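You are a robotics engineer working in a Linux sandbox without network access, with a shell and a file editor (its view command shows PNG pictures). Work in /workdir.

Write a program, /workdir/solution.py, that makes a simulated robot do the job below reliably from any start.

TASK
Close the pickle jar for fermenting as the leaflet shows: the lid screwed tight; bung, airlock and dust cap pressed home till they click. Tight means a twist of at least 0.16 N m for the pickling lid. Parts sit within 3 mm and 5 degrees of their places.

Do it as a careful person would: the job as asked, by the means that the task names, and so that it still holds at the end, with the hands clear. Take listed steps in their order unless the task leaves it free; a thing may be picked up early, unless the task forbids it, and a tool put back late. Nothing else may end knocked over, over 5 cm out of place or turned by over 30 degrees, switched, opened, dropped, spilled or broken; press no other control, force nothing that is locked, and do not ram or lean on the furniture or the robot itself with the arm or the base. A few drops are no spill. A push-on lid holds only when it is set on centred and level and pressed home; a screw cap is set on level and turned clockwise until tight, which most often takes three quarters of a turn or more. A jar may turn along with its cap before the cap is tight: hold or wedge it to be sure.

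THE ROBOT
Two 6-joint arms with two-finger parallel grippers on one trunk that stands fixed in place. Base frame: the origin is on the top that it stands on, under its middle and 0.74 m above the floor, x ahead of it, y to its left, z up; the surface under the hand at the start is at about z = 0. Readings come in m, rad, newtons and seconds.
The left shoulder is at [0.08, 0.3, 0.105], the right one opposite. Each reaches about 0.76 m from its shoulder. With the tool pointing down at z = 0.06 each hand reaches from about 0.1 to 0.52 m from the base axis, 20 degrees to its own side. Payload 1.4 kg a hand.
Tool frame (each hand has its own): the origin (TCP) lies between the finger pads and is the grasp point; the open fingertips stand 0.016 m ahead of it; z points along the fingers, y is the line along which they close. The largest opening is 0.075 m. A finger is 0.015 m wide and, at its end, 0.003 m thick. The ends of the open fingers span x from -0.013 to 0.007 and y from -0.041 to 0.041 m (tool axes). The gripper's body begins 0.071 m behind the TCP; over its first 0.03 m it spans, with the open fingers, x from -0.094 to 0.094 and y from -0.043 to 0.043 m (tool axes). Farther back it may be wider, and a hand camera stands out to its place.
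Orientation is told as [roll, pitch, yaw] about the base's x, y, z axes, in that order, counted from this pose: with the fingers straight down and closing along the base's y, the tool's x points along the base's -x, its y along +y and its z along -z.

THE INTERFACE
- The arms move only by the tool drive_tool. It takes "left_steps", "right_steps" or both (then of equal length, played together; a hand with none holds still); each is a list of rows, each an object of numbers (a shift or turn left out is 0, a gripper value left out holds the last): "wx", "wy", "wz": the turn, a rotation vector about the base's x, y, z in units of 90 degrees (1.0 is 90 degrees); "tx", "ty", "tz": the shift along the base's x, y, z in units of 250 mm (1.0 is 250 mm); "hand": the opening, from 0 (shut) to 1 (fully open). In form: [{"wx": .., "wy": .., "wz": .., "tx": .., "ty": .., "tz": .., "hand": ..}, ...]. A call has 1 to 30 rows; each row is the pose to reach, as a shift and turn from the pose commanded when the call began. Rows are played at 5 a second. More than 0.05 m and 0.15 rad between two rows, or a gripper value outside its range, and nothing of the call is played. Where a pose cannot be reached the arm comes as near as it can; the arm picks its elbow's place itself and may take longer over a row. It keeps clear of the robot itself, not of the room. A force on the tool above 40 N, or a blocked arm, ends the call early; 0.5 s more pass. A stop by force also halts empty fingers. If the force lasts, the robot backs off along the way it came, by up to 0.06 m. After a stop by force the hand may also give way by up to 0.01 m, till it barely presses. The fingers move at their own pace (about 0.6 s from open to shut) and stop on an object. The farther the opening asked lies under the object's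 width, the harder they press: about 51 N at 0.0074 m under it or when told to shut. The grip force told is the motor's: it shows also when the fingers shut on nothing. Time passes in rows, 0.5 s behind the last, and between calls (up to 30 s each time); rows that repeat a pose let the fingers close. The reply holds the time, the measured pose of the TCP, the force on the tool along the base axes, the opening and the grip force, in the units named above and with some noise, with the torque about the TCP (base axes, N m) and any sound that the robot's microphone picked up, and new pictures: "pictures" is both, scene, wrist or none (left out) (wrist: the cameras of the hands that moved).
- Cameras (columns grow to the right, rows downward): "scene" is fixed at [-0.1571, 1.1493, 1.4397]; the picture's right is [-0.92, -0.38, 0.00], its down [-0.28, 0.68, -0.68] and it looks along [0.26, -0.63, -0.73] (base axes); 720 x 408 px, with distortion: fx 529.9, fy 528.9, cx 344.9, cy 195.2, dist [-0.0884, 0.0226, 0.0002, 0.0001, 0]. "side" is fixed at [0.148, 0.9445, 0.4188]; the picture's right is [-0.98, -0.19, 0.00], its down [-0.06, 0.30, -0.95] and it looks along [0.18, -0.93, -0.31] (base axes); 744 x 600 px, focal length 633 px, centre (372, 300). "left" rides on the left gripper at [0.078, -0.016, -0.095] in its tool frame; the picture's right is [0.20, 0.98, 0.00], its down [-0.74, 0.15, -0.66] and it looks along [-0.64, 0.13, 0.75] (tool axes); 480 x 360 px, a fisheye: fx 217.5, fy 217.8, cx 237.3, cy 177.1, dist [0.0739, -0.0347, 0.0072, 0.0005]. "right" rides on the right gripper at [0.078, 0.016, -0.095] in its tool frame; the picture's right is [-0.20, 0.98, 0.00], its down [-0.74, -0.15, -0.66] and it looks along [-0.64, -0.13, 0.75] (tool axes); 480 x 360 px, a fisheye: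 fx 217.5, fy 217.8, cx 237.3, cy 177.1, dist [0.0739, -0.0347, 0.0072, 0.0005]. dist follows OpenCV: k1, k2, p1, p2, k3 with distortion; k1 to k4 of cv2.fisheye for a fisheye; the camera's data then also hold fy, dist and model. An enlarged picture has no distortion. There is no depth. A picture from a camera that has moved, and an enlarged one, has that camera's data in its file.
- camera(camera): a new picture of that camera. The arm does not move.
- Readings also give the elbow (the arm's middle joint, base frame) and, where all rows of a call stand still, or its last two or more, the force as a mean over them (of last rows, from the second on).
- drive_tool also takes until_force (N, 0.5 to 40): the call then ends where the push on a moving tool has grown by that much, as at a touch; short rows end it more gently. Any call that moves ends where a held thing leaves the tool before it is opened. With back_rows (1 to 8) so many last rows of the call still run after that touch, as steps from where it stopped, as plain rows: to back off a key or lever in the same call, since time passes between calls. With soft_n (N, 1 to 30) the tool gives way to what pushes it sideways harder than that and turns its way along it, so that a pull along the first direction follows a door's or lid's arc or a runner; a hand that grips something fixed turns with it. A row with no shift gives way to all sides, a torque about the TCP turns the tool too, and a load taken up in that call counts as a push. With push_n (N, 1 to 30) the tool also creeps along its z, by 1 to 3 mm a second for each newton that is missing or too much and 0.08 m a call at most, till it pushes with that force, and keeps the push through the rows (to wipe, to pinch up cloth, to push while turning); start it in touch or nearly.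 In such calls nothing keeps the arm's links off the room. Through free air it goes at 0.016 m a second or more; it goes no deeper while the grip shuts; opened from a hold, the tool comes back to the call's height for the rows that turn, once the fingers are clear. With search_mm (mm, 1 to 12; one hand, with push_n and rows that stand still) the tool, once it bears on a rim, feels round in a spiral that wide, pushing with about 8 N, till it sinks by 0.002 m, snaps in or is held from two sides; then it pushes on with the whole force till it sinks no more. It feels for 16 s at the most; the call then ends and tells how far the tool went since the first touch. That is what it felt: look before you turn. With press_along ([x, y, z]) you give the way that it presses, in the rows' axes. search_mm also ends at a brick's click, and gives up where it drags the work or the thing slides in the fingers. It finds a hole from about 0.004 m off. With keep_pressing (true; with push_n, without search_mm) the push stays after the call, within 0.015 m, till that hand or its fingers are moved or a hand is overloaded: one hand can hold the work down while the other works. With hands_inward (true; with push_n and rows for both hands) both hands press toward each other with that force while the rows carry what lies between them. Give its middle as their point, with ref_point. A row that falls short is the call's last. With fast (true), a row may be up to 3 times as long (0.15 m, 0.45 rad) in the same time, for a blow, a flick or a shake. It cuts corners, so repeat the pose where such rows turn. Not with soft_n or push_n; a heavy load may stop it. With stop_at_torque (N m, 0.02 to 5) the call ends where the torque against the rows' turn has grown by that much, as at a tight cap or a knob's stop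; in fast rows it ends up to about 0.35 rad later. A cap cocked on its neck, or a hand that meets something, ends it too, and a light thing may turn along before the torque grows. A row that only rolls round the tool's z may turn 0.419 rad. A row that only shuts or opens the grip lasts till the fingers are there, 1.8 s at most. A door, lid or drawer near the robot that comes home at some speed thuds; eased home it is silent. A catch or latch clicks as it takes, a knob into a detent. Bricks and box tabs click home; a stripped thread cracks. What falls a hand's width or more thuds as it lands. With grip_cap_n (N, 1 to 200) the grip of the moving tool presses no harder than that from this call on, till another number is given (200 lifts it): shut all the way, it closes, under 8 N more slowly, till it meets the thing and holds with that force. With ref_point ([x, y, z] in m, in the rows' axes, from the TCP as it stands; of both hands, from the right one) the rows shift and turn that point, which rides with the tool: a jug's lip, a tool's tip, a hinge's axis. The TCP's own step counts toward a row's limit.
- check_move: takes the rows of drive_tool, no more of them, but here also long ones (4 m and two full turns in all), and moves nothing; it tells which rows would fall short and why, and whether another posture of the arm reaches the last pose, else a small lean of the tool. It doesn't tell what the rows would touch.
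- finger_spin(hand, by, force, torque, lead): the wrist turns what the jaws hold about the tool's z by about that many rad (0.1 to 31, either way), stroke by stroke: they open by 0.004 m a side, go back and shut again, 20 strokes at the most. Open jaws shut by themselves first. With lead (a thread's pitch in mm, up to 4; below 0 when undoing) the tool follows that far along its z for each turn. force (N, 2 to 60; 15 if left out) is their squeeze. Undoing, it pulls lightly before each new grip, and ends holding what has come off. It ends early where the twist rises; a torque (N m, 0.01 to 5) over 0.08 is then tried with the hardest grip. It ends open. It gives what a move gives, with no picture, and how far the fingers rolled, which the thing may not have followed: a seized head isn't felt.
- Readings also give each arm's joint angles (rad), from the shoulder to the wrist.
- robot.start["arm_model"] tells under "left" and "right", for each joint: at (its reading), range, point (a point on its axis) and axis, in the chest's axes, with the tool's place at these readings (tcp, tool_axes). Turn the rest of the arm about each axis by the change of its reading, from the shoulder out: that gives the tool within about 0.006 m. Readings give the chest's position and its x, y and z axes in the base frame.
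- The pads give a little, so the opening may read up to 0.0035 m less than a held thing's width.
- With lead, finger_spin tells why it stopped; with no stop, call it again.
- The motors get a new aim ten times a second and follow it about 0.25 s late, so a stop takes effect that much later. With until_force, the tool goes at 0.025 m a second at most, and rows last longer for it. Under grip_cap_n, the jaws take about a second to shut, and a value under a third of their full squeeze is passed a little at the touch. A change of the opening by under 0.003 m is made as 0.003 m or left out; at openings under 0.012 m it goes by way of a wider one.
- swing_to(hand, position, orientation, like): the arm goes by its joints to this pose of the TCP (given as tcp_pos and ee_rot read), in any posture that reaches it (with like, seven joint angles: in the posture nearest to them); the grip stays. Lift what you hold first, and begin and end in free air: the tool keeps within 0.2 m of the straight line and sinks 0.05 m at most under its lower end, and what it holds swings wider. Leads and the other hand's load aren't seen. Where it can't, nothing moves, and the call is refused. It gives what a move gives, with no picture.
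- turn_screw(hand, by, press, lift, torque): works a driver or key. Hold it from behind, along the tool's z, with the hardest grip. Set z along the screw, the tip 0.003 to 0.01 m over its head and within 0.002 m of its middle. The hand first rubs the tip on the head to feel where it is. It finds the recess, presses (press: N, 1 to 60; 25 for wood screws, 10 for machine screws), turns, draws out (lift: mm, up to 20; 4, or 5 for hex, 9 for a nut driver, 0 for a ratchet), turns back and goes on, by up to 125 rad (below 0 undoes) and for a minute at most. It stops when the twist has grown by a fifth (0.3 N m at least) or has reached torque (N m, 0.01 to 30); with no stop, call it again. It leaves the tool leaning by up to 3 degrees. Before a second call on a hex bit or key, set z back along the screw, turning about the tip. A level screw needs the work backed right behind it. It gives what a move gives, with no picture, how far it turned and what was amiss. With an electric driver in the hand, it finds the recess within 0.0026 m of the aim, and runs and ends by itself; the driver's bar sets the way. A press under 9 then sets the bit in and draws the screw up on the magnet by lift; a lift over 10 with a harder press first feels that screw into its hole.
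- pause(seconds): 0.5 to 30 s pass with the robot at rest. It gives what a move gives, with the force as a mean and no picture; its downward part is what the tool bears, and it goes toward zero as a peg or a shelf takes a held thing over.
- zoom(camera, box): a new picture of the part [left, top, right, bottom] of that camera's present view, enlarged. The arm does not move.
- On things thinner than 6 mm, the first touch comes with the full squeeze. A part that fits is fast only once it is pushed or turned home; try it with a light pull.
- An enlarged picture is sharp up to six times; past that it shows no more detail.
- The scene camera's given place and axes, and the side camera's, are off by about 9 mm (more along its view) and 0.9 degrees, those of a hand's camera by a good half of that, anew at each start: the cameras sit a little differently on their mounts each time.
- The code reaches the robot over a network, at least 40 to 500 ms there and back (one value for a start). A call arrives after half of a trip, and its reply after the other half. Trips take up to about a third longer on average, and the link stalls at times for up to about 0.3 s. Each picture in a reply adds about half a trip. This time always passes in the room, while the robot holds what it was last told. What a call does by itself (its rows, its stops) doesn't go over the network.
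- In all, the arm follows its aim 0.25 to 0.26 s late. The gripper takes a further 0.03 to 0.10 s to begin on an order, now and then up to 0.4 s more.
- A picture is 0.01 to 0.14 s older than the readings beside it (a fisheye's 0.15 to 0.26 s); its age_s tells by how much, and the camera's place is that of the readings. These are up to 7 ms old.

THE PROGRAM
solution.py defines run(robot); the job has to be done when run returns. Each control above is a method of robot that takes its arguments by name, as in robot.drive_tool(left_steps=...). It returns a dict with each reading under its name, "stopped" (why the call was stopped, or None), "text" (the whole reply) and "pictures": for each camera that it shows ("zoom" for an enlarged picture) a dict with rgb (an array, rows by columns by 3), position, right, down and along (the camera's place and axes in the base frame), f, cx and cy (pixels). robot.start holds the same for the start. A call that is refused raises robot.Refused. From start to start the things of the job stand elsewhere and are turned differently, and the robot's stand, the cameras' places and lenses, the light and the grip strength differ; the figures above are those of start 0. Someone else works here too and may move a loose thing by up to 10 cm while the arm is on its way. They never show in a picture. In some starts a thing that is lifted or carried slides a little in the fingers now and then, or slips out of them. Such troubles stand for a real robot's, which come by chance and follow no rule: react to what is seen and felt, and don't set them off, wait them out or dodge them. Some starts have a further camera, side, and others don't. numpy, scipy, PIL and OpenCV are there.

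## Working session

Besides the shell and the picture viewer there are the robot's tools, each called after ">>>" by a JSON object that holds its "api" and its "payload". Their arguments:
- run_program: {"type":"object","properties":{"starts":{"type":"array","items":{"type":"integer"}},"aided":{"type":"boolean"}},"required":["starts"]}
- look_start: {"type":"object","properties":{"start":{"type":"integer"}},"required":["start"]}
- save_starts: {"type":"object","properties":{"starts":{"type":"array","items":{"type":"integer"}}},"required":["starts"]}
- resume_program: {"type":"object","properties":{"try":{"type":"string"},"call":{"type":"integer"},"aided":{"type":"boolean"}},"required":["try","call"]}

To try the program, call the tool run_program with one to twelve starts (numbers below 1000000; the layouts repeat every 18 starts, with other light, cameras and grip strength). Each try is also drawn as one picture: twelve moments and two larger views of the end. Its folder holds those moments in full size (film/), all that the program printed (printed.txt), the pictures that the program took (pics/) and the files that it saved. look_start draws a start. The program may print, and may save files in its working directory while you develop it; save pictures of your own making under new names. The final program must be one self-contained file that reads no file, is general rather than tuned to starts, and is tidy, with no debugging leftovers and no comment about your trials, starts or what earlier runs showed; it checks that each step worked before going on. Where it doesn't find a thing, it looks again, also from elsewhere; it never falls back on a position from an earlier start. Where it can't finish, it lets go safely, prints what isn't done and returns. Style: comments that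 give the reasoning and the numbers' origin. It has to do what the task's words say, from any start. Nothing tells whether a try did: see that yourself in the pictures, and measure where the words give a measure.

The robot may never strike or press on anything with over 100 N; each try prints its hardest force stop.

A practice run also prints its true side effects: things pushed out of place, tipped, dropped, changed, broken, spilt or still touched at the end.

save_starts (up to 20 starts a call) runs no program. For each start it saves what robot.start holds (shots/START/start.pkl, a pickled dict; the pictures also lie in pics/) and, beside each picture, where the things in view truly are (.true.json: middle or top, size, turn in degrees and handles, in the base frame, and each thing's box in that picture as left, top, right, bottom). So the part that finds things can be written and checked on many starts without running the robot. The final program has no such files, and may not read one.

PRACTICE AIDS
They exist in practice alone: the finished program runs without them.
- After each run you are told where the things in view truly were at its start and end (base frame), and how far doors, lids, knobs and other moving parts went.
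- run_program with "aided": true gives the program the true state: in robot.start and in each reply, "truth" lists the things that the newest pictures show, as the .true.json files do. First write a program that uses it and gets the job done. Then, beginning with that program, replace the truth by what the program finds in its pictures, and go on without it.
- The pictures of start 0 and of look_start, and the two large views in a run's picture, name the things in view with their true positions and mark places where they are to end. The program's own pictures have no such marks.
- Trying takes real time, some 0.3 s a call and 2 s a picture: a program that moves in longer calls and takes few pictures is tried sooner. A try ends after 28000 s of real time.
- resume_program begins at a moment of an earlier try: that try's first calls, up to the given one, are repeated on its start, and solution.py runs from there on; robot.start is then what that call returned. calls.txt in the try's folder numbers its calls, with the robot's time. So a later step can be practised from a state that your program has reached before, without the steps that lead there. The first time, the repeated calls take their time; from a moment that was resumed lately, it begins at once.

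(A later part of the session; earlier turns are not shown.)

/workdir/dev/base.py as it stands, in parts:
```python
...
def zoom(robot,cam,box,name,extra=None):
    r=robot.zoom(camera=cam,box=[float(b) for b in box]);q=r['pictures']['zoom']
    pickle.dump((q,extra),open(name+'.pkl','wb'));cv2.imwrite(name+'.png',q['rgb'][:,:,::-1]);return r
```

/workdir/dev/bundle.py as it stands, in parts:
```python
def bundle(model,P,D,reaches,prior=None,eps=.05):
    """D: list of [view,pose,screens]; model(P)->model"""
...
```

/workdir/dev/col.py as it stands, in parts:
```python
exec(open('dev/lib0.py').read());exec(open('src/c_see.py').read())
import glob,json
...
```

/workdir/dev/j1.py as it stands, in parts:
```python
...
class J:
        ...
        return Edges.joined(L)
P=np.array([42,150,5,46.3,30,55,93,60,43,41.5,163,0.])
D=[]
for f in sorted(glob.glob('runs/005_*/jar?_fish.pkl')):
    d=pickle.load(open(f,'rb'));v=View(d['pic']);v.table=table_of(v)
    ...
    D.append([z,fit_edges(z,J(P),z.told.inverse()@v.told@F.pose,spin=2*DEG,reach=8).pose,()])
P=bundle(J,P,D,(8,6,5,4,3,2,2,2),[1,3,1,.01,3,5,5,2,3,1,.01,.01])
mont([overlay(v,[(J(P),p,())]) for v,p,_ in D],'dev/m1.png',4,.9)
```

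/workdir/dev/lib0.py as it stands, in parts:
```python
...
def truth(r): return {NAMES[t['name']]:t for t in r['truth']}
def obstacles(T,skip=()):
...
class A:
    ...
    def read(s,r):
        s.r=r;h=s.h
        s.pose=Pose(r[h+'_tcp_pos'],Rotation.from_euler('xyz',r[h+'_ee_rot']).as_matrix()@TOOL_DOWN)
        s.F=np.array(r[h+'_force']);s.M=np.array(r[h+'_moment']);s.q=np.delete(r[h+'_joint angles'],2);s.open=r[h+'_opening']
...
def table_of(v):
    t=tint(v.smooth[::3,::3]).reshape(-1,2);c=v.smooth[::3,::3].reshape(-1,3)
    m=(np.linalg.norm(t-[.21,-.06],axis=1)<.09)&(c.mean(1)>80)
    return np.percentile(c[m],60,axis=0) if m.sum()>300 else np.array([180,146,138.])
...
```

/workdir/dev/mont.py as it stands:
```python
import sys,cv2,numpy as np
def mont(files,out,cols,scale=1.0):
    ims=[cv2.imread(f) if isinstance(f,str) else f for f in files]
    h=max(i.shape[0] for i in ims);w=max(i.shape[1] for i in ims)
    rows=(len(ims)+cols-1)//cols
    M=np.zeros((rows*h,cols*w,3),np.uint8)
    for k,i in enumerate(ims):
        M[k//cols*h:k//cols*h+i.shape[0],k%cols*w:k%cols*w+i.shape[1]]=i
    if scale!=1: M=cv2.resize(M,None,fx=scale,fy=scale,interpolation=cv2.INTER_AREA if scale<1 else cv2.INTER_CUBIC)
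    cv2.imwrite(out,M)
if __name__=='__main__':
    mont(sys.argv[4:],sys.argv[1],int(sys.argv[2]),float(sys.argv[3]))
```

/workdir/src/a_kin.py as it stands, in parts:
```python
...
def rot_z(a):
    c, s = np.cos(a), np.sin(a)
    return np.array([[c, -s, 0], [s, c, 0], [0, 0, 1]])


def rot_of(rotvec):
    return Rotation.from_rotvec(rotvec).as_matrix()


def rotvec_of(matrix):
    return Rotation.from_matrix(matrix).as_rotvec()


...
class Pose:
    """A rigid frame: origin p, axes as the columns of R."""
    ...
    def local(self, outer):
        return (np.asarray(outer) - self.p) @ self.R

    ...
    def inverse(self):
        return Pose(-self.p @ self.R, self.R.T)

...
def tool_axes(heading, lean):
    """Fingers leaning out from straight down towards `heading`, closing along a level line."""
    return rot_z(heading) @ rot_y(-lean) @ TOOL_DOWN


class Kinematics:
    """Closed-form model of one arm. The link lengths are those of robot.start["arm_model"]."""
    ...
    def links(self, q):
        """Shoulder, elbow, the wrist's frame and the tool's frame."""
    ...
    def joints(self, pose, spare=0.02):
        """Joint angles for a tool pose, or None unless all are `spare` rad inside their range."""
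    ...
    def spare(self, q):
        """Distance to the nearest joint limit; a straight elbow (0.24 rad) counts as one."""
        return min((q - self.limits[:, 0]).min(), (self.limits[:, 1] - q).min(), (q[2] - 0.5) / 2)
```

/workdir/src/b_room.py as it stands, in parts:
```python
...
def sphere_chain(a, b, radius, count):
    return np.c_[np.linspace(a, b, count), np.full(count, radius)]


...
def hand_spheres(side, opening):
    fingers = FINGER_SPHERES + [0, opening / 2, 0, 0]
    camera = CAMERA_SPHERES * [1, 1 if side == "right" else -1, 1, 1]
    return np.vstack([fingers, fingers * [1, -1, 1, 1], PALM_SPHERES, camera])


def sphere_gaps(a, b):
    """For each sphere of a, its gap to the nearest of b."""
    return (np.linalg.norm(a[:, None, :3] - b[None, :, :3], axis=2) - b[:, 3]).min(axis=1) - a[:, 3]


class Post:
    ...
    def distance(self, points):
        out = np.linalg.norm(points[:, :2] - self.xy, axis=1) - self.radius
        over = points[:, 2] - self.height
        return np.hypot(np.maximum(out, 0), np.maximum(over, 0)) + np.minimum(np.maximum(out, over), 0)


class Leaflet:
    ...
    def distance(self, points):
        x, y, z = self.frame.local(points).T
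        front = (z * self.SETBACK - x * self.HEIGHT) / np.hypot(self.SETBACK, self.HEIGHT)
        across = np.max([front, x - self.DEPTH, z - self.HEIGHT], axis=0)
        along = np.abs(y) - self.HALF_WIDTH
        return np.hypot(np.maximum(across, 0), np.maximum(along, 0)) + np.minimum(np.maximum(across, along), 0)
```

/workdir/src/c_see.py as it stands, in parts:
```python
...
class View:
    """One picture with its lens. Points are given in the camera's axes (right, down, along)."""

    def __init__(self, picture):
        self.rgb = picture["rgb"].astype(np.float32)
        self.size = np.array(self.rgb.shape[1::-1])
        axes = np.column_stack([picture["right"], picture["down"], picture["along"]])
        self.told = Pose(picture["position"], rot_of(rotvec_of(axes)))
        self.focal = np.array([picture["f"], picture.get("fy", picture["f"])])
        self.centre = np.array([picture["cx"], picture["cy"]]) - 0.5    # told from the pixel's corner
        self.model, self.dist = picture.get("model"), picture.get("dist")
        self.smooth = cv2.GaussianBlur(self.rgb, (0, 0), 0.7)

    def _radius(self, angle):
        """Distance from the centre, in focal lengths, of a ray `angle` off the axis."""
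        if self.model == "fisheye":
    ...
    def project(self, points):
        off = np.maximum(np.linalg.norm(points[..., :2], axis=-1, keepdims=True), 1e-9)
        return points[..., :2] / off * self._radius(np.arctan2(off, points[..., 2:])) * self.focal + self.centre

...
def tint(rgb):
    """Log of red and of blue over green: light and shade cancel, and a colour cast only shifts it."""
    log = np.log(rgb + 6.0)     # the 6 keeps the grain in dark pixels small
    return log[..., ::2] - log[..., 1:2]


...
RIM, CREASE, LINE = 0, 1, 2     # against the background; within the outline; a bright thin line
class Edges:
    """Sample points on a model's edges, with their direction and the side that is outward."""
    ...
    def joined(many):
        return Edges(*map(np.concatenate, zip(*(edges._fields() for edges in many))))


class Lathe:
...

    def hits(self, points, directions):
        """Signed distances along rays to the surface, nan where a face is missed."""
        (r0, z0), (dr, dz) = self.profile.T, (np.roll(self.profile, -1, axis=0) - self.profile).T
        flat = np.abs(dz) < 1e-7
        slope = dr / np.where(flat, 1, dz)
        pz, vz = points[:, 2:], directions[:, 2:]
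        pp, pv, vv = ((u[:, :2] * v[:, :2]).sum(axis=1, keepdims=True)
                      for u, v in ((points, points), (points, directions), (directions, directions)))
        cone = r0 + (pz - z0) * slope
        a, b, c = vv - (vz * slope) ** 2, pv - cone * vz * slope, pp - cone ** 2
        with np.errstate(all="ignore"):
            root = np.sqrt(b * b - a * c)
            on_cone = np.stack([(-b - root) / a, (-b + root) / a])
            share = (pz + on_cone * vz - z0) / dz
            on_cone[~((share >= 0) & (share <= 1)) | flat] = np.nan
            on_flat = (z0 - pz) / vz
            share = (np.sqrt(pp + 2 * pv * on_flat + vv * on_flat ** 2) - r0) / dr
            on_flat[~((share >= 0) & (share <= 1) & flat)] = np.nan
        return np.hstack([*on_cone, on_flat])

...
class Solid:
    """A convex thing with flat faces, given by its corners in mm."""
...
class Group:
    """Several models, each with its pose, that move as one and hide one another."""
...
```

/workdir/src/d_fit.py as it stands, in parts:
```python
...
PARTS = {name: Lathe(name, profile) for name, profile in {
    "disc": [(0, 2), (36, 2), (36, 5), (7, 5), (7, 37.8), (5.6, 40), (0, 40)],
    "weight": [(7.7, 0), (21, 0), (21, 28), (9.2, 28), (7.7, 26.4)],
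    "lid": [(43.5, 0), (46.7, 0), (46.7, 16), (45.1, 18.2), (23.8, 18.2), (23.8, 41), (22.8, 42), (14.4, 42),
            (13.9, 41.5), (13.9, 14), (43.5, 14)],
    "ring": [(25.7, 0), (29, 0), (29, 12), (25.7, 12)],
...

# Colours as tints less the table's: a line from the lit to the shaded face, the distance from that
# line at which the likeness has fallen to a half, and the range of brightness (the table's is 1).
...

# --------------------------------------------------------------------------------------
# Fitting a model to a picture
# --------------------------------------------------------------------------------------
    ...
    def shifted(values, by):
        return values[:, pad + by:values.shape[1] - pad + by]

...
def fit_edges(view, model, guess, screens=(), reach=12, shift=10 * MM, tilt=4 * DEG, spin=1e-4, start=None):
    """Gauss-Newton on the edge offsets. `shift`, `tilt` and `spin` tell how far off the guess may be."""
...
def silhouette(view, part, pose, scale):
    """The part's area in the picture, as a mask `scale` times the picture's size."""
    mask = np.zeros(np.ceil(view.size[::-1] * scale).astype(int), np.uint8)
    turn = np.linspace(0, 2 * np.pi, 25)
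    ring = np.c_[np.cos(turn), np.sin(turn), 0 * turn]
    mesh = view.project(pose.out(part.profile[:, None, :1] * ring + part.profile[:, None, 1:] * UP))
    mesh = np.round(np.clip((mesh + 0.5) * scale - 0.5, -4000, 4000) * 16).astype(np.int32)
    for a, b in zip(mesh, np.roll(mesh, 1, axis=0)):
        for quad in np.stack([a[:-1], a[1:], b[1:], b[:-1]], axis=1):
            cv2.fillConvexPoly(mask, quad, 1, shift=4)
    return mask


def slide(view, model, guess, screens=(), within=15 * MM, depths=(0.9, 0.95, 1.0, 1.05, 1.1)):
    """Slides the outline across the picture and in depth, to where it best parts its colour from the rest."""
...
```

View /workdir/dev/m1.png

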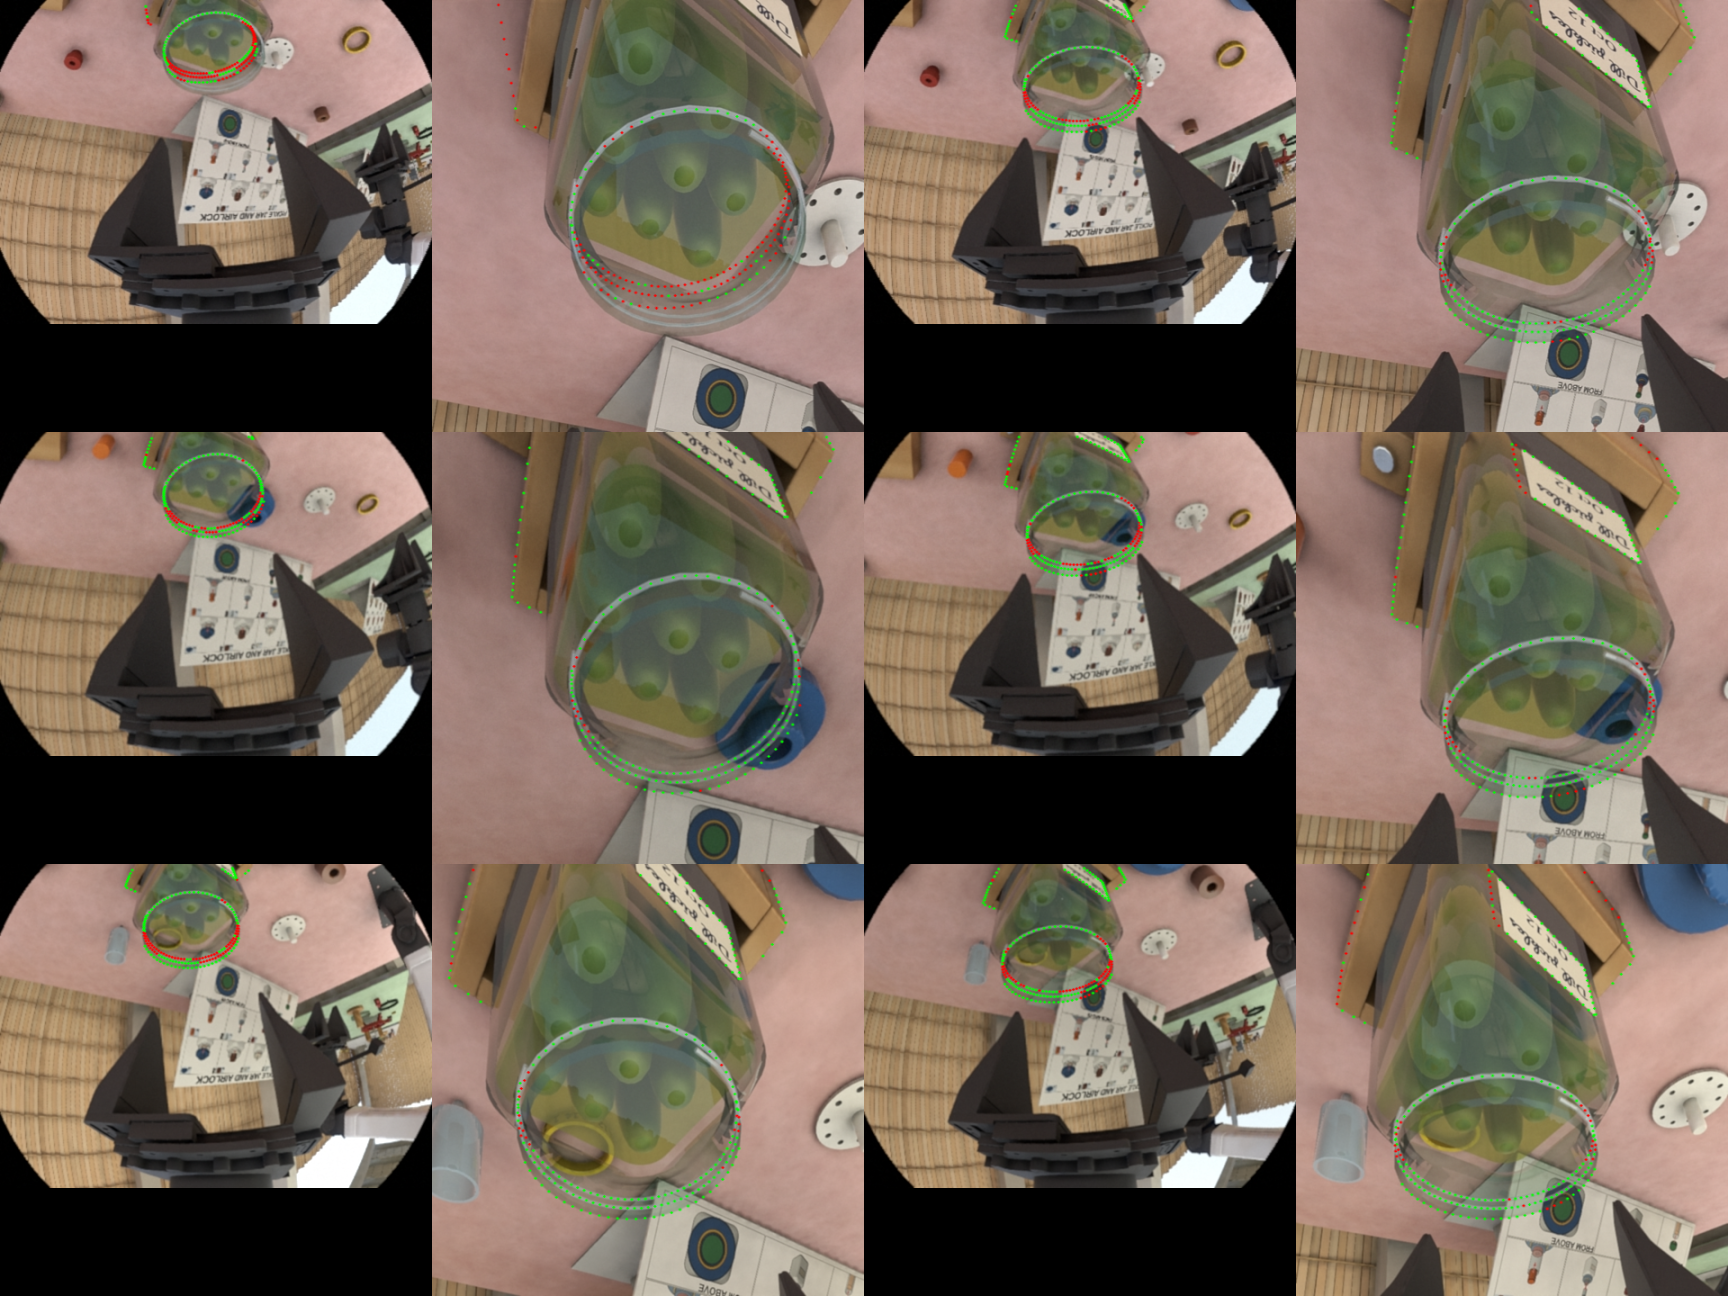

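```bash
cd /workdir; python3 - <<'EOF'
s=open('dev/j1.py').read()
s=s.replace("P=np.array([42,150,5,46.3,30,55,93,60,43,41.5,163,0.])","P=np.array([41.8,151,5.2,46.3,28,60,96,60,39,41.8,163,0.])")
s=s.replace("for f in sorted(glob.glob('runs/005_*/jar?_fish.pkl')):","for f in sorted(glob.glob('runs/005_*/jar?_fish.pkl'))[1:]:")
s=s.replace("P=bundle(","""for s_,c in ((0,(.35,-.07)),(7,(.3,-.07))):
  for cam in ('side','scene'):
    try:q=pickle.load(open(f'runs/003_start{s_}/{cam}_pickle_jar.pkl','rb'))
    except Exception: continue
    if not isinstance(q,dict) or 'rgb' not in q: q=q[0]
    v=View(q);v.table=table_of(v);g=v.told.inverse()@Pose([*c,0],np.eye(3))
    sc,p=slide(v,J(P),g,within=.04,depths=(1,));F=fit_edges(v,J(P),g,shift=.02,tilt=1*DEG,spin=1*DEG,start=p,reach=8);print(cam,sc,F.support)
    if F.support>.25:D.append([v,F.pose,()])
P=bundle(""").replace("(8,6,5,4,3,2,2,2)","(8,8,6,6,5,4,4,3,3,2,2,2)").replace("for v,p,_ in D],'dev/m1.png',4,.9","for v,p,_ in D[-3:]],'dev/m1.png',3,.7")
open('dev/j1.py','w').write(s)
EOF
python3 dev/j1.py
```

```text
runs/005_start0/jar1_fish.pkl 0.4282718896865845 0.6893182
runs/005_start4/jar0_fish.pkl 0.4359283901396252 0.67613095
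runs/005_start4/jar1_fish.pkl 0.5557116066537252 0.69171304
runs/005_start9/jar0_fish.pkl 0.43330551838052683 0.61679083
runs/005_start9/jar1_fish.pkl 0.5108284609658378 0.682659
side 0.39641792793584063 0.6098988
scene 0.3213454882303874 0.7164139
side 0.3860944271087646 0.43144333
scene 0.35149433188242457 0.25546598
[ 41.69 151.55   5.02  46.3   27.07  62.02  97.23  59.6   39.03  41.83 163.    -0.  ] 0.887
[ 41.56 151.62   4.95  46.3   26.26  63.53  98.09  59.3   39.21  41.66 163.    -0.  ] 0.872
[ 41.46 151.51   5.02  46.3   25.85  64.14  98.69  59.15  39.29  41.55 163.    -0.  ] 0.663
[ 41.37 151.5    5.02  46.3   25.6   64.51  99.14  59.06  39.35  41.46 163.    -0.  ] 0.646
[ 41.3  151.4    5.09  46.3   25.44  64.76  99.46  58.99  39.36  41.38 163.    -0.  ] 0.522
[ 41.24 151.32   5.14  46.3   25.33  65.01  99.74  58.94  39.37  41.3  163.    -0.  ] 0.412
[ 41.2  151.3    5.15  46.3   25.27  65.18  99.9   58.9   39.39  41.25 163.     0.  ] 0.402
[ 41.18 151.26   5.19  46.3   25.22  65.39 100.07  58.87  39.44  41.21 163.    -0.  ] 0.318
[ 41.17 151.24   5.19  46.3   25.2   65.49 100.08  58.84  39.48  41.19 163.    -0.  ] 0.314
[ 41.17 151.23   5.2   46.3   25.17  65.58 100.17  58.82  39.53  41.19 163.    -0.  ] 0.24
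[ 41.16 151.23   5.2   46.3   25.15  65.65 100.24  58.8   39.57  41.17 163.     0.  ] 0.237
[ 41.16 151.23   5.2   46.3   25.14  65.69 100.26  58.79  39.6   41.17 163.    -0.  ] 0.236
sd [0.06 0.09 0.05 0.01 0.1  0.2  0.19 0.06 0.17 0.1  0.01 0.01]
```

View /workdir/dev/m1.png

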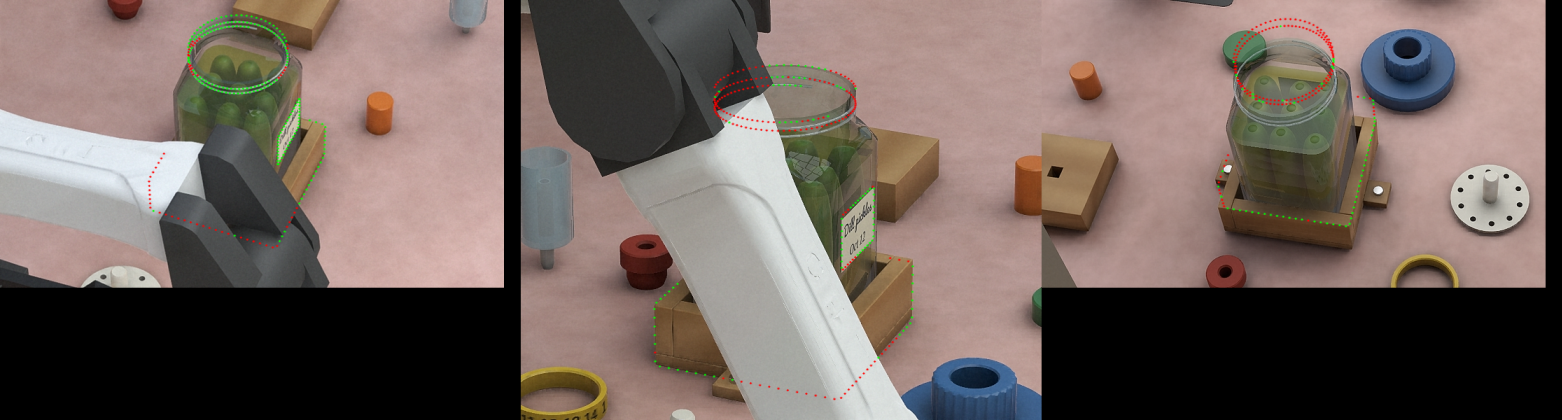

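```bash
cd /workdir; python3 - <<'EOF'
s=open('src/d_fit.py').read()
a=s.index('# Colours as tints')
s=s[:a]+'''
ORIGIN = Pose(np.zeros(3), np.eye(3))


def box(*spans):
    return list(itertools.product(*spans))


class Jar:
    """The glass jar in its tray. The thread, the far rim, the label and the tray are what shows of it."""

    RIM_HEIGHT, NECK = 163 * MM, 41.15 * MM
    name, middle = "jar", UP * 0.13

    def __init__(self):
        turn = np.linspace(-80, 510, 130) * DEG
        out = np.c_[np.cos(turn), np.sin(turn), 0 * turn]
        rise = MM * (151.2 + 5.2 * turn / (2 * np.pi))
        self.thread = Edges(self.NECK * out + np.outer(rise, UP), np.cross(UP, out), out, LINE, "glass")
        self.rim = Edges(self.NECK * out + self.RIM_HEIGHT * UP, np.cross(UP, out), out, CREASE, "glass")[:79]
        self.label = Solid("label", box((-46.3, -46.29), (-25.1, 25.1), (65.7, 100.3)), 4 * MM)
        self.tray = Solid("wood", box((-58.8, 58.8), (-58.8, 58.8), (0, 39.6)), 8 * MM)
        self.body = Solid("glass", box((-47, 47), (-47, 47), (41, 165)))

    def hides(self, points, eye):
        return np.zeros(len(points), bool)

    def edges(self, eye):
        tray = self.tray.edges(eye)
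        found = [self.thread, self.rim[self.rim.outward @ eye < 0], tray[~self.body.hides(tray.points, eye)]]
        return Edges.joined(found + [self.label.edges(eye)] * int(eye[0] < -0.06))


class Fingers(Group):
    """The two fingers in tool axes, each as two solids between three measured cross-sections (mm)."""

    TIP = [(7, 0, 15), (7, 2, 15), (6, 0, 16), (6, 2, 16), (-6.7, 0, 16), (-6.7, 2, 16)]
    KINK = [(8.3, 0.7, -13.1), (8.3, 6.3, -13.1), (-30.4, 0.7, -13.1), (-30.4, 2.7, -13.1)]
    ROOT = [(11.6, 3.7, -60), (11.6, 24.1, -60), (-71.7, 3.7, -60), (-71.7, 7.4, -60)]
    SOLIDS = [(sign, Solid("finger", np.multiply(corners, [1, sign, 1]), 1.5 * MM))
              for corners, sign in itertools.product((TIP + KINK, KINK + ROOT), (1, -1))]

    def __init__(self, opening):
        super().__init__([(solid, ORIGIN.shifted([0, sign * opening / 2, 0])) for sign, solid in self.SOLIDS], [0, 0, 0])

    def hides(self, points, eye):
        # With a margin, so that a finger's own edge is never taken for one just beside it.
        return np.any([Group.hides(self, points + MM * np.array(by), eye)
                       for by in ([0.6, 0.9, 0.6], [0.6, -0.9, 0.6])], axis=0)

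    def edges(self, eye):
        edges = super().edges(eye)
        return edges[edges.points[:, 2] > -34 * MM]


'''+s[a:]
open('src/d_fit.py','w').write(s)
s=open('src/c_see.py').read()
s=s.replace('''    def __init__(self, picture):
        self.rgb =''','''    def __init__(self, picture, table=None):
        self.rgb =''').replace('''(0, 0), 0.7)

    def _radius''','''(0, 0), 0.7)
        self.table = table_colour(self.smooth) if table is None else table

    def _radius''')
s=s.replace('''# --------------------------------------------------------------------------------------
# Models:''','''def table_colour(rgb):
    """The commonest pinkish colour. All others are judged against it, which takes out the camera's cast."""
    colours = rgb[::3, ::3].reshape(-1, 3)
    colours = colours[colours.mean(axis=1) > 60]
    tints, centre = tint(colours), np.array([0.21, -0.06])
    for width in (0.1, 0.07, 0.05, 0.04, 0.04):
        off = np.linalg.norm(tints - centre, axis=1)
        near = off <= max(width, np.percentile(off, 1))
        centre = tints[near].mean(axis=0)
    return np.percentile(colours[near], 60, axis=0)


# --------------------------------------------------------------------------------------
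# Models:''')
open('src/c_see.py','w').write(s)
EOF
cat > src/e_arm.py <<'EOF'
# --------------------------------------------------------------------------------------
# One arm with its gripper and camera
# --------------------------------------------------------------------------------------

class Failed(Exception):
    """A step didn't work; the message says how."""


WIDEST = 0.076      # the opening that "hand": 1 stands for


class Arm:
    def __init__(self, robot, side):
        self.robot, self.side = robot, side
        self.kinematics = Kinematics(robot.start["arm_model"][side], robot.start["chest position"])
        self.heard = ""
        self.take(robot.start)
        self.aim = self.read                # the commanded pose, from which rows count
        self.twist = np.eye(3)              # from the read to the true tool axes, as last seen
        self.lens = View(robot.start["pictures"][side])
        self.told_mount = self.mount = self.read.inverse() @ self.lens.told
        self.part = self.held = None        # what the fingers hold, and its pose in tool axes
        self.other = None

    def take(self, reply):
        def get(name):
            return np.array(reply[f"{self.side}_{name}"], float)

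        self.read = Pose(get("tcp_pos"), Rotation.from_euler("xyz", get("ee_rot")).as_matrix() @ TOOL_DOWN)
        self.force, self.moment, self.opening = get("force"), get("moment"), float(get("opening"))
        self.q = np.delete(get("joint angles"), 2)

    @property
    def tool(self):
        """The tool's pose: its place as read, its axes as they truly are."""
        return Pose(self.read.p, self.read.R @ self.twist)

    def reading_for(self, tool):
        return Pose(tool.p, tool.R @ self.twist.T)

    # Looking

    def picture(self, reply, key):
        view = View(reply["pictures"][key], self.lens.table)
        self.read = view.told @ self.told_mount.inverse()       # the arm may have settled since its last reply
        return view

    def glance(self):
        return self.picture(self.robot.camera(camera=self.side), self.side)

    def look(self, points, margin):
        """An enlarged picture that takes in `points` (tool axes) and `margin` metres around them."""
        points = self.mount.local(points)
        pixels = self.lens.project(points)
        low, high = np.clip([pixels.min(axis=0), pixels.max(axis=0)], 0, self.lens.size)
        half = (high - low).max() / 2 + margin * self.lens.focal[0] / np.linalg.norm(points, axis=1).mean()
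        half = np.clip(half, 40, 150)       # from sixfold to the widest that a flat picture shows well
        centre = np.clip((low + high) / 2, half, self.lens.size - half)
        return self.picture(self.robot.zoom(camera=self.side, box=np.r_[centre - half, centre + half].tolist()), "zoom")

    def screens(self):
        """What the hand puts in front of its own camera."""
        tool = self.mount.inverse()
        return [(Fingers(self.opening), tool)] + ([(self.part, tool @ self.held)] if self.part else [])

    def calibrate(self):
        """Finds where the camera truly sits, from how it sees the open fingers."""
        fingers, guess = Fingers(self.opening), self.told_mount.inverse()
        view = self.look(MM * np.array(box([7], (-45, 45), (-25, 16))), 12 * MM)
        start = slide(view, fingers, guess, within=18 * MM, depths=np.linspace(0.87, 1.13, 11))[1]
        fit = fit_edges(view, fingers, guess, shift=6 * MM, tilt=0.6 * DEG, spin=0.6 * DEG, start=start)
        self.mount = fit.pose.inverse()
        note('mount', self.side, fit.support, (self.mount.p - self.told_mount.p) / MM); show(view, [(fingers, fit.pose, ())], 'mount')  #D
        return fit.support > 0.6

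    # Moving

    def drive(self, poses, opening=None, **options):
        """Plays poses (as they are to be read) as rows. Returns why the robot stopped early, or None."""
        for first in range(0, len(poses), 30):
            rows = []
            for pose in poses[first:first + 30]:
                step = np.r_[(pose.p - self.aim.p) / 0.25, rotvec_of(pose.R @ self.aim.R.T) / (np.pi / 2)]
                rows.append(dict(zip(("tx", "ty", "tz", "wx", "wy", "wz"), step.tolist())))
                if opening is not None:
                    rows[-1]["hand"] = float(np.clip(opening / WIDEST, 0, 1))
            reply = self.robot.drive_tool(**{f"{self.side}_steps": rows}, **options)
            self.take(reply)
            self.aim = self.read if reply["stopped"] or "push_n" in options or "soft_n" in options else pose
            if reply["stopped"]:
                return reply["stopped"]
        return None

    def line(self, goal, step=20 * MM, settle=1, **options):
        """A straight move to a commanded pose, `step` a row, and `settle` rows to come to rest."""
        shift, turn = goal.p - self.aim.p, rotvec_of(goal.R @ self.aim.R.T)
        count = int(max(np.linalg.norm(shift) / step, np.linalg.norm(turn) / 0.08)) + 1
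        shares = np.r_[np.arange(1, count + 1) / count, np.ones(settle)]
        return self.drive([Pose(self.aim.p + shift * k, rot_of(turn * k) @ self.aim.R) for k in shares], **options)

    def reach(self, tool, within=0.4 * MM, **options):
        """Brings the tool to a pose, aiming beyond it by as much as the soft joints stay short."""
        goal = self.reading_for(tool)
        stopped = self.line(goal, **options)
        for _ in range(3):
            short = goal.p - self.read.p
            if stopped or not within < np.linalg.norm(short) < 15 * MM:
                break
            stopped = self.line(Pose(self.aim.p + 0.8 * short, rot_of(0.8 * rotvec_of(goal.R @ self.read.R.T)) @ self.aim.R))
        return stopped

    def grip(self, opening, force=200):
        self.drive([self.aim] * 3, opening, grip_cap_n=force)

    # Keeping clear

    def spheres(self, q, opening=None):
        """The hand with its wrist, the forearm, and the upper arm with the base."""
        shoulder, elbow, wrist, tool = self.kinematics.links(q)
        hand = hand_spheres(self.side, self.opening if opening is None else opening)
        if self.part and opening is None:
            hand = np.vstack([hand, self.part.spheres(self.held)])
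        motors = np.c_[wrist.out([[0.07, 0, -0.07], [0, 0, -0.01]]), [0.048, 0.048]]
        base = self.kinematics.base
        return (np.vstack([np.c_[tool.out(hand[:, :3]), hand[:, 3]], motors]), sphere_chain(elbow, wrist.p, 0.048, 6),
                np.vstack([sphere_chain(shoulder, elbow, 0.045, 6), sphere_chain(base * [1, 1, 0], base, 0.05, 3)]))

    def clearance(self, obstacles, opening=None, floor=0.0):
        """A function of the joint angles: the least gap to the obstacles, the table and the robot itself."""
        robot = np.vstack([MAST_SPHERES, *self.other.spheres(self.other.q)])

        def gap(q):
            hand, fore, upper = self.spheres(q, opening)
            moving = np.vstack([hand, fore, upper[2:6]])
            # The arm's own links are known better than the room, hence 15 mm of grace.
            return min((hand[:, 2] - hand[:, 3]).min() - floor, sphere_gaps(hand, upper).min() + 0.015,
                       sphere_gaps(moving, robot).min(),
                       *((thing.distance(moving[:, :3]) - moving[:, 3]).min() for thing in obstacles))

        return gap

    def between(self, a, b):
        """Joint angles from a to b, close enough together to be rows: 0.04 m and 0.13 rad."""
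        count = 1
        while True:
            qs = np.linspace(a, b, count + 1)
            tools = [self.kinematics.tool(q) for q in qs]
            worst = max(max(np.linalg.norm(u.p - v.p) / 0.04, np.linalg.norm(rotvec_of(u.R @ v.R.T)) / 0.13)
                        for u, v in zip(tools, tools[1:]))
            if worst <= 1:
                return list(qs[1:])
            count = int(np.ceil(count * worst))

    def travel(self, tool, obstacles, opening=None):
        """Goes to a far pose by the joints, over random way points if the direct way isn't clear."""
        goal = self.reading_for(tool)
        start, end, gap = self.q, self.kinematics.joints(goal, 0.0), self.clearance(obstacles)
        if end is None:
            goal, end = tool, self.kinematics.joints(tool, 0.0)
        if end is None:
            raise Failed(f"the {self.side} arm can't reach a pose")
        ends = [(q, gap(q) - 2 * MM) for q in (start, end)]

        def clear(q, margin):       # the margin may shrink towards the ends to what they have themselves
            return gap(q) > min(margin, *(least + 0.03 * np.abs(q - at).max() for at, least in ends))

        random = np.random.default_rng(0)
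        raised = np.array([0, -0.25, -0.1, -0.3, 0, 0])
        for attempt in range(600):
            shares = np.linspace(0, 1, 2 + min(attempt, 1 + attempt % 2))[1:-1, None]
            via = start + (end - start) * shares + min(attempt / 60, 1.5) * (
                raised + 0.3 * random.normal(size=(len(shares), 6)))
            stops = [start, *np.clip(via, *(self.kinematics.limits + [0.05, -0.05]).T), end]
            path = [q for a, b in zip(stops, stops[1:]) for q in np.linspace(a, b, 3 + int(np.abs(b - a).max() / 0.05))]
            if all(q[2] > 0.5 and clear(q, 0.04 - attempt * 3e-5) for q in random.permutation(path)):
                note('travel', attempt, [round(e[1], 3) for e in ends])  #D
                poses = [self.kinematics.tool(q) for a, b in zip(stops, stops[1:]) for q in self.between(a, b)]
                return self.drive(poses + [goal] * 2, opening)
        raise Failed(f"the {self.side} arm finds no clear way")
EOF
python3 - <<'EOF'
s=open('/workdir/src/c_see.py').read()
s=s.replace('''    def hits(self, points, directions):''','''    def outline(self, pose, count=8):
        """Points all over the part: every corner of its profile at `count` bearings."""
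        turn = np.linspace(0, 2 * np.pi, count + 1)
        ring = np.c_[np.cos(turn), np.sin(turn), 0 * turn]
        return pose.out(self.profile[:, None, :1] * ring + self.profile[:, None, 1:] * UP)

    def spheres(self, pose):
        points = self.outline(pose)[[1, len(self.profile) // 2, -3]].reshape(-1, 3)
        return np.c_[points, np.full(len(points), 4 * MM)]

    def hits(self, points, directions):''')
open('/workdir/src/c_see.py','w').write(s)
s=open('/workdir/src/d_fit.py').read()
s=s.replace('''    turn = np.linspace(0, 2 * np.pi, 25)
    ring = np.c_[np.cos(turn), np.sin(turn), 0 * turn]
    mesh = view.project(pose.out(part.profile[:, None, :1] * ring + part.profile[:, None, 1:] * UP))
''','''    mesh = view.project(part.outline(pose, 24))
''')
open('/workdir/src/d_fit.py','w').write(s)
EOF
cat > dev/p1.py <<'EOF'
exec(open('dev/lib0.py').read());exec(open('src/e_arm.py').read())
import json,glob
G=dict(disc=(23,120,14),weight=(15,125,42),lid=(29,149,48),ring=(9.5,167,58),bung=(23,177,33),airlock=(36,183,36),bell=(31,236,24),cap=(9.5,250,44))
PINCH=np.array([.001,0,.011])
def best(a,xy,zs,lean,gap):
    b=np.arctan2(*(xy-a.kinematics.base[:2])[::-1]);res=(-9,0,0,0)
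    for off in range(-100,101,10):
        R=tool_axes(b+off*DEG,lean*DEG);qs=[a.kinematics.joints(Pose(np.r_[xy,z]-R@PINCH,R),.0) for z in zs]
        if any(q is None for q in qs): continue
        sp=min(a.kinematics.spare(q) for q in qs);cl=min(gap(q) for q in qs)
        res=max(res,(min(sp/.12,cl/.02,1.5)-abs(off)*1e-4,off,sp,cl))
    return res
class Rb: pass
for s in range(18):
    r=Rb();r.start=pickle.load(open(f'shots/{s}/start.pkl','rb'));T={}
    for f in glob.glob(f'shots/{s}/pics/*.true.json'):
        t=json.load(open(f));T.update(truth({'truth':t if isinstance(t,list) else t['things']}))
    arms=[Arm(r,h) for h in HANDS];arms[0].other=arms[1];arms[1].other=arms[0]
    for a in arms:
        b=a.kinematics.sense*30*DEG;a.q=a.kinematics.joints(Pose(a.kinematics.base*[1,1,0]+.25*rot_z(b)[:,0]+.2*UP,tool_axes(b,20*DEG)))
    J=np.array(T['jar']['centre'][:2]);line=f'{s} {J} '
    for n,(g,z,w) in G.items():
        if n not in T: line+=f'{n}:? ';continue
        c=np.array(T[n]['centre'][:2]);R=[];pk=[]
        for a in arms:
            g1=a.clearance(obstacles(T,[n]),min(w+20,75)*MM,-.03);g2=a.clearance(obstacles(T,[n,'jar']),w*MM)
            for lean in range(0,56 if n=='airlock' else 41,5):
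                p=best(a,c,[g*MM,PARTS[n].height+.04],lean,g1);q=best(a,J,[(g+z)*MM,(g+max(z,150)+35)*MM],lean,g2)
                R.append((min(p[0],q[0]),a.side[0],lean,p,q));pk.append(p[0])
        b=max(R);line+=f'{n}:{b[1]}{b[2]}={b[0]:.1f}'+(f'(pick {max(pk):.1f} {c})' if b[0]<1 else '')+' '
    print(line)
EOF
python3 dev/p1.py
```

```text
0 [ 0.35 -0.07] disc:r30=0.6(pick 1.5 [0.39  0.095]) weight:l40=-0.1(pick 1.5 [0.457 0.36 ]) lid:r40=1.5 ring:l35=-0.4(pick 1.5 [0.261 0.198]) bung:r30=1.5 airlock:r50=1.5 bell:r40=1.5 cap:r40=1.5 
1 [ 0.4  -0.22] disc:r40=-1.1(pick 1.5 [0.287 0.231]) weight:r15=0.6(pick 0.8 [ 0.451 -0.343]) lid:r40=1.5 ring:r40=1.5 bung:r40=0.9(pick 0.9 [ 0.545 -0.218]) airlock:r50=1.2 bell:r40=1.4 cap:r40=-0.4(pick 1.0 [ 0.131 -0.371]) 
2 [ 0.35 -0.17] disc:r30=1.5 weight:r15=0.8(pick 1.2 [ 0.318 -0.039]) lid:r40=1.5 ring:r40=-0.6(pick 1.5 [0.265 0.163]) bung:r40=0.2(pick 0.2 [ 0.341 -0.272]) airlock:r50=1.5 bell:r40=1.5 cap:r40=1.5 
3 [ 0.35 -0.07] disc:r40=1.5 weight:r20=0.8(pick 1.4 [0.079 0.089]) lid:r30=0.1(pick 1.5 [0.359 0.104]) ring:l35=-0.4(pick 1.5 [0.278 0.249]) bung:r40=1.5 airlock:r40=1.5 bell:r40=1.5 cap:r40=1.5 
4 [ 0.4  -0.02] disc:l40=1.5 weight:r40=1.5 lid:l40=1.5 ring:l40=1.5 bung:l40=1.5 airlock:r55=1.5 bell:r40=0.1(pick 0.9 [ 0.454 -0.14 ]) cap:r40=0.7(pick 1.5 [ 0.338 -0.383]) 
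5 [ 0.35 -0.02] disc:l40=1.5 weight:l40=1.5 lid:l40=1.5 ring:r40=1.5 bung:r35=1.5 airlock:r50=1.5 bell:r40=1.2 cap:r40=1.5 
6 [ 0.4  -0.12] disc:r40=0.9(pick 0.9 [ 0.592 -0.085]) weight:l40=0.1(pick 1.5 [0.47  0.273]) lid:r40=1.2 ring:r25=1.0 bung:r25=1.0 airlock:r50=1.5 bell:r40=1.5 cap:r40=1.4 
7 [ 0.3  -0.07] disc:r40=-0.0(pick 1.5 [0.287 0.103]) weight:l40=-0.3(pick 1.5 [0.264 0.21 ]) lid:r35=1.5 ring:r20=0.9(pick 1.0 [0.388 0.06 ]) bung:r20=0.1(pick 0.1 [ 0.412 -0.109]) airlock:r30=1.5 bell:r40=1.5 cap:r40=1.5 
8 [ 0.4  -0.12] disc:r40=0.2(pick 1.5 [0.224 0.124]) weight:r40=1.5 lid:r25=1.5 ring:r40=-1.7(pick 1.5 [0.392 0.23 ]) bung:r40=1.5 airlock:r30=1.1 bell:r40=1.4 cap:r40=1.5 
9 [ 0.3  -0.02] disc:l40=1.5 weight:l40=1.5 lid:l40=1.5 ring:l35=1.1 bung:r35=1.5 airlock:r35=1.5 bell:r40=1.5 cap:r40=1.5 
10 [ 0.4  -0.02] disc:l40=1.5 weight:l40=1.2 lid:r40=1.5 ring:l40=1.5 bung:r35=1.0(pick 1.0 [ 0.432 -0.146]) airlock:r55=1.5 bell:r40=0.1(pick 0.9 [ 0.361 -0.23 ]) cap:r40=0.7(pick 1.5 [ 0.395 -0.393]) 
11 [0.4  0.18] disc:l35=1.5 weight:l40=1.5 lid:l40=1.5 ring:l40=1.5 bung:l40=1.5 airlock:l55=0.7(pick 1.5 [ 0.286 -0.101]) bell:l40=1.5 cap:l40=-2.0(pick 1.5 [ 0.334 -0.234]) 
12 [ 0.4  -0.22] disc:r40=1.1 weight:r40=1.5 lid:r40=1.5 ring:r40=-9.0(pick 1.5 [0.448 0.218]) bung:r35=1.5 airlock:r45=1.5 bell:r40=1.5 cap:r40=1.5 
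13 [ 0.4  -0.07] disc:l40=1.5 weight:r25=-0.2(pick -0.2 [ 0.517 -0.087]) lid:l40=1.4 ring:l40=1.3 bung:r40=1.5 airlock:r35=1.5 bell:r40=1.3 cap:r40=1.5 
14 [ 0.4  -0.12] disc:r35=1.5 weight:r40=1.5 lid:r40=-9.0(pick 1.5 [0.502 0.154]) ring:r30=0.6(pick 1.5 [0.368 0.105]) bung:r25=1.0 airlock:r55=1.5 bell:r40=0.8(pick 0.8 [ 0.293 -0.172]) cap:r40=1.5 
15 [ 0.4  -0.12] disc:r40=1.1 weight:r40=0.8(pick 1.5 [0.114 0.173]) lid:r40=1.5 ring:r40=1.5 bung:r40=1.5 airlock:r55=1.5 bell:r40=1.5 cap:r40=0.8(pick 1.5 [ 0.535 -0.401]) 
16 [ 0.4  -0.12] disc:r40=1.5 weight:r40=1.5 lid:r40=-9.0(pick 1.5 [0.388 0.317]) ring:r40=-1.0(pick 1.5 [0.241 0.286]) bung:r40=1.5 airlock:r55=1.5 bell:r40=0.7(pick 0.9 [ 0.429 -0.416]) cap:r40=1.5 
17 [ 0.4  -0.12] disc:l40=0.0(pick 1.5 [0.422 0.214]) weight:r35=0.2(pick 0.2 [ 0.291 -0.158]) lid:r35=1.5 ring:r40=-0.1(pick 1.5 [0.278 0.111]) bung:r30=1.5 airlock:r45=1.5 bell:r40=1.5 cap:r35=0.7(pick 1.4 [ 0.182 -0.327]) 
```

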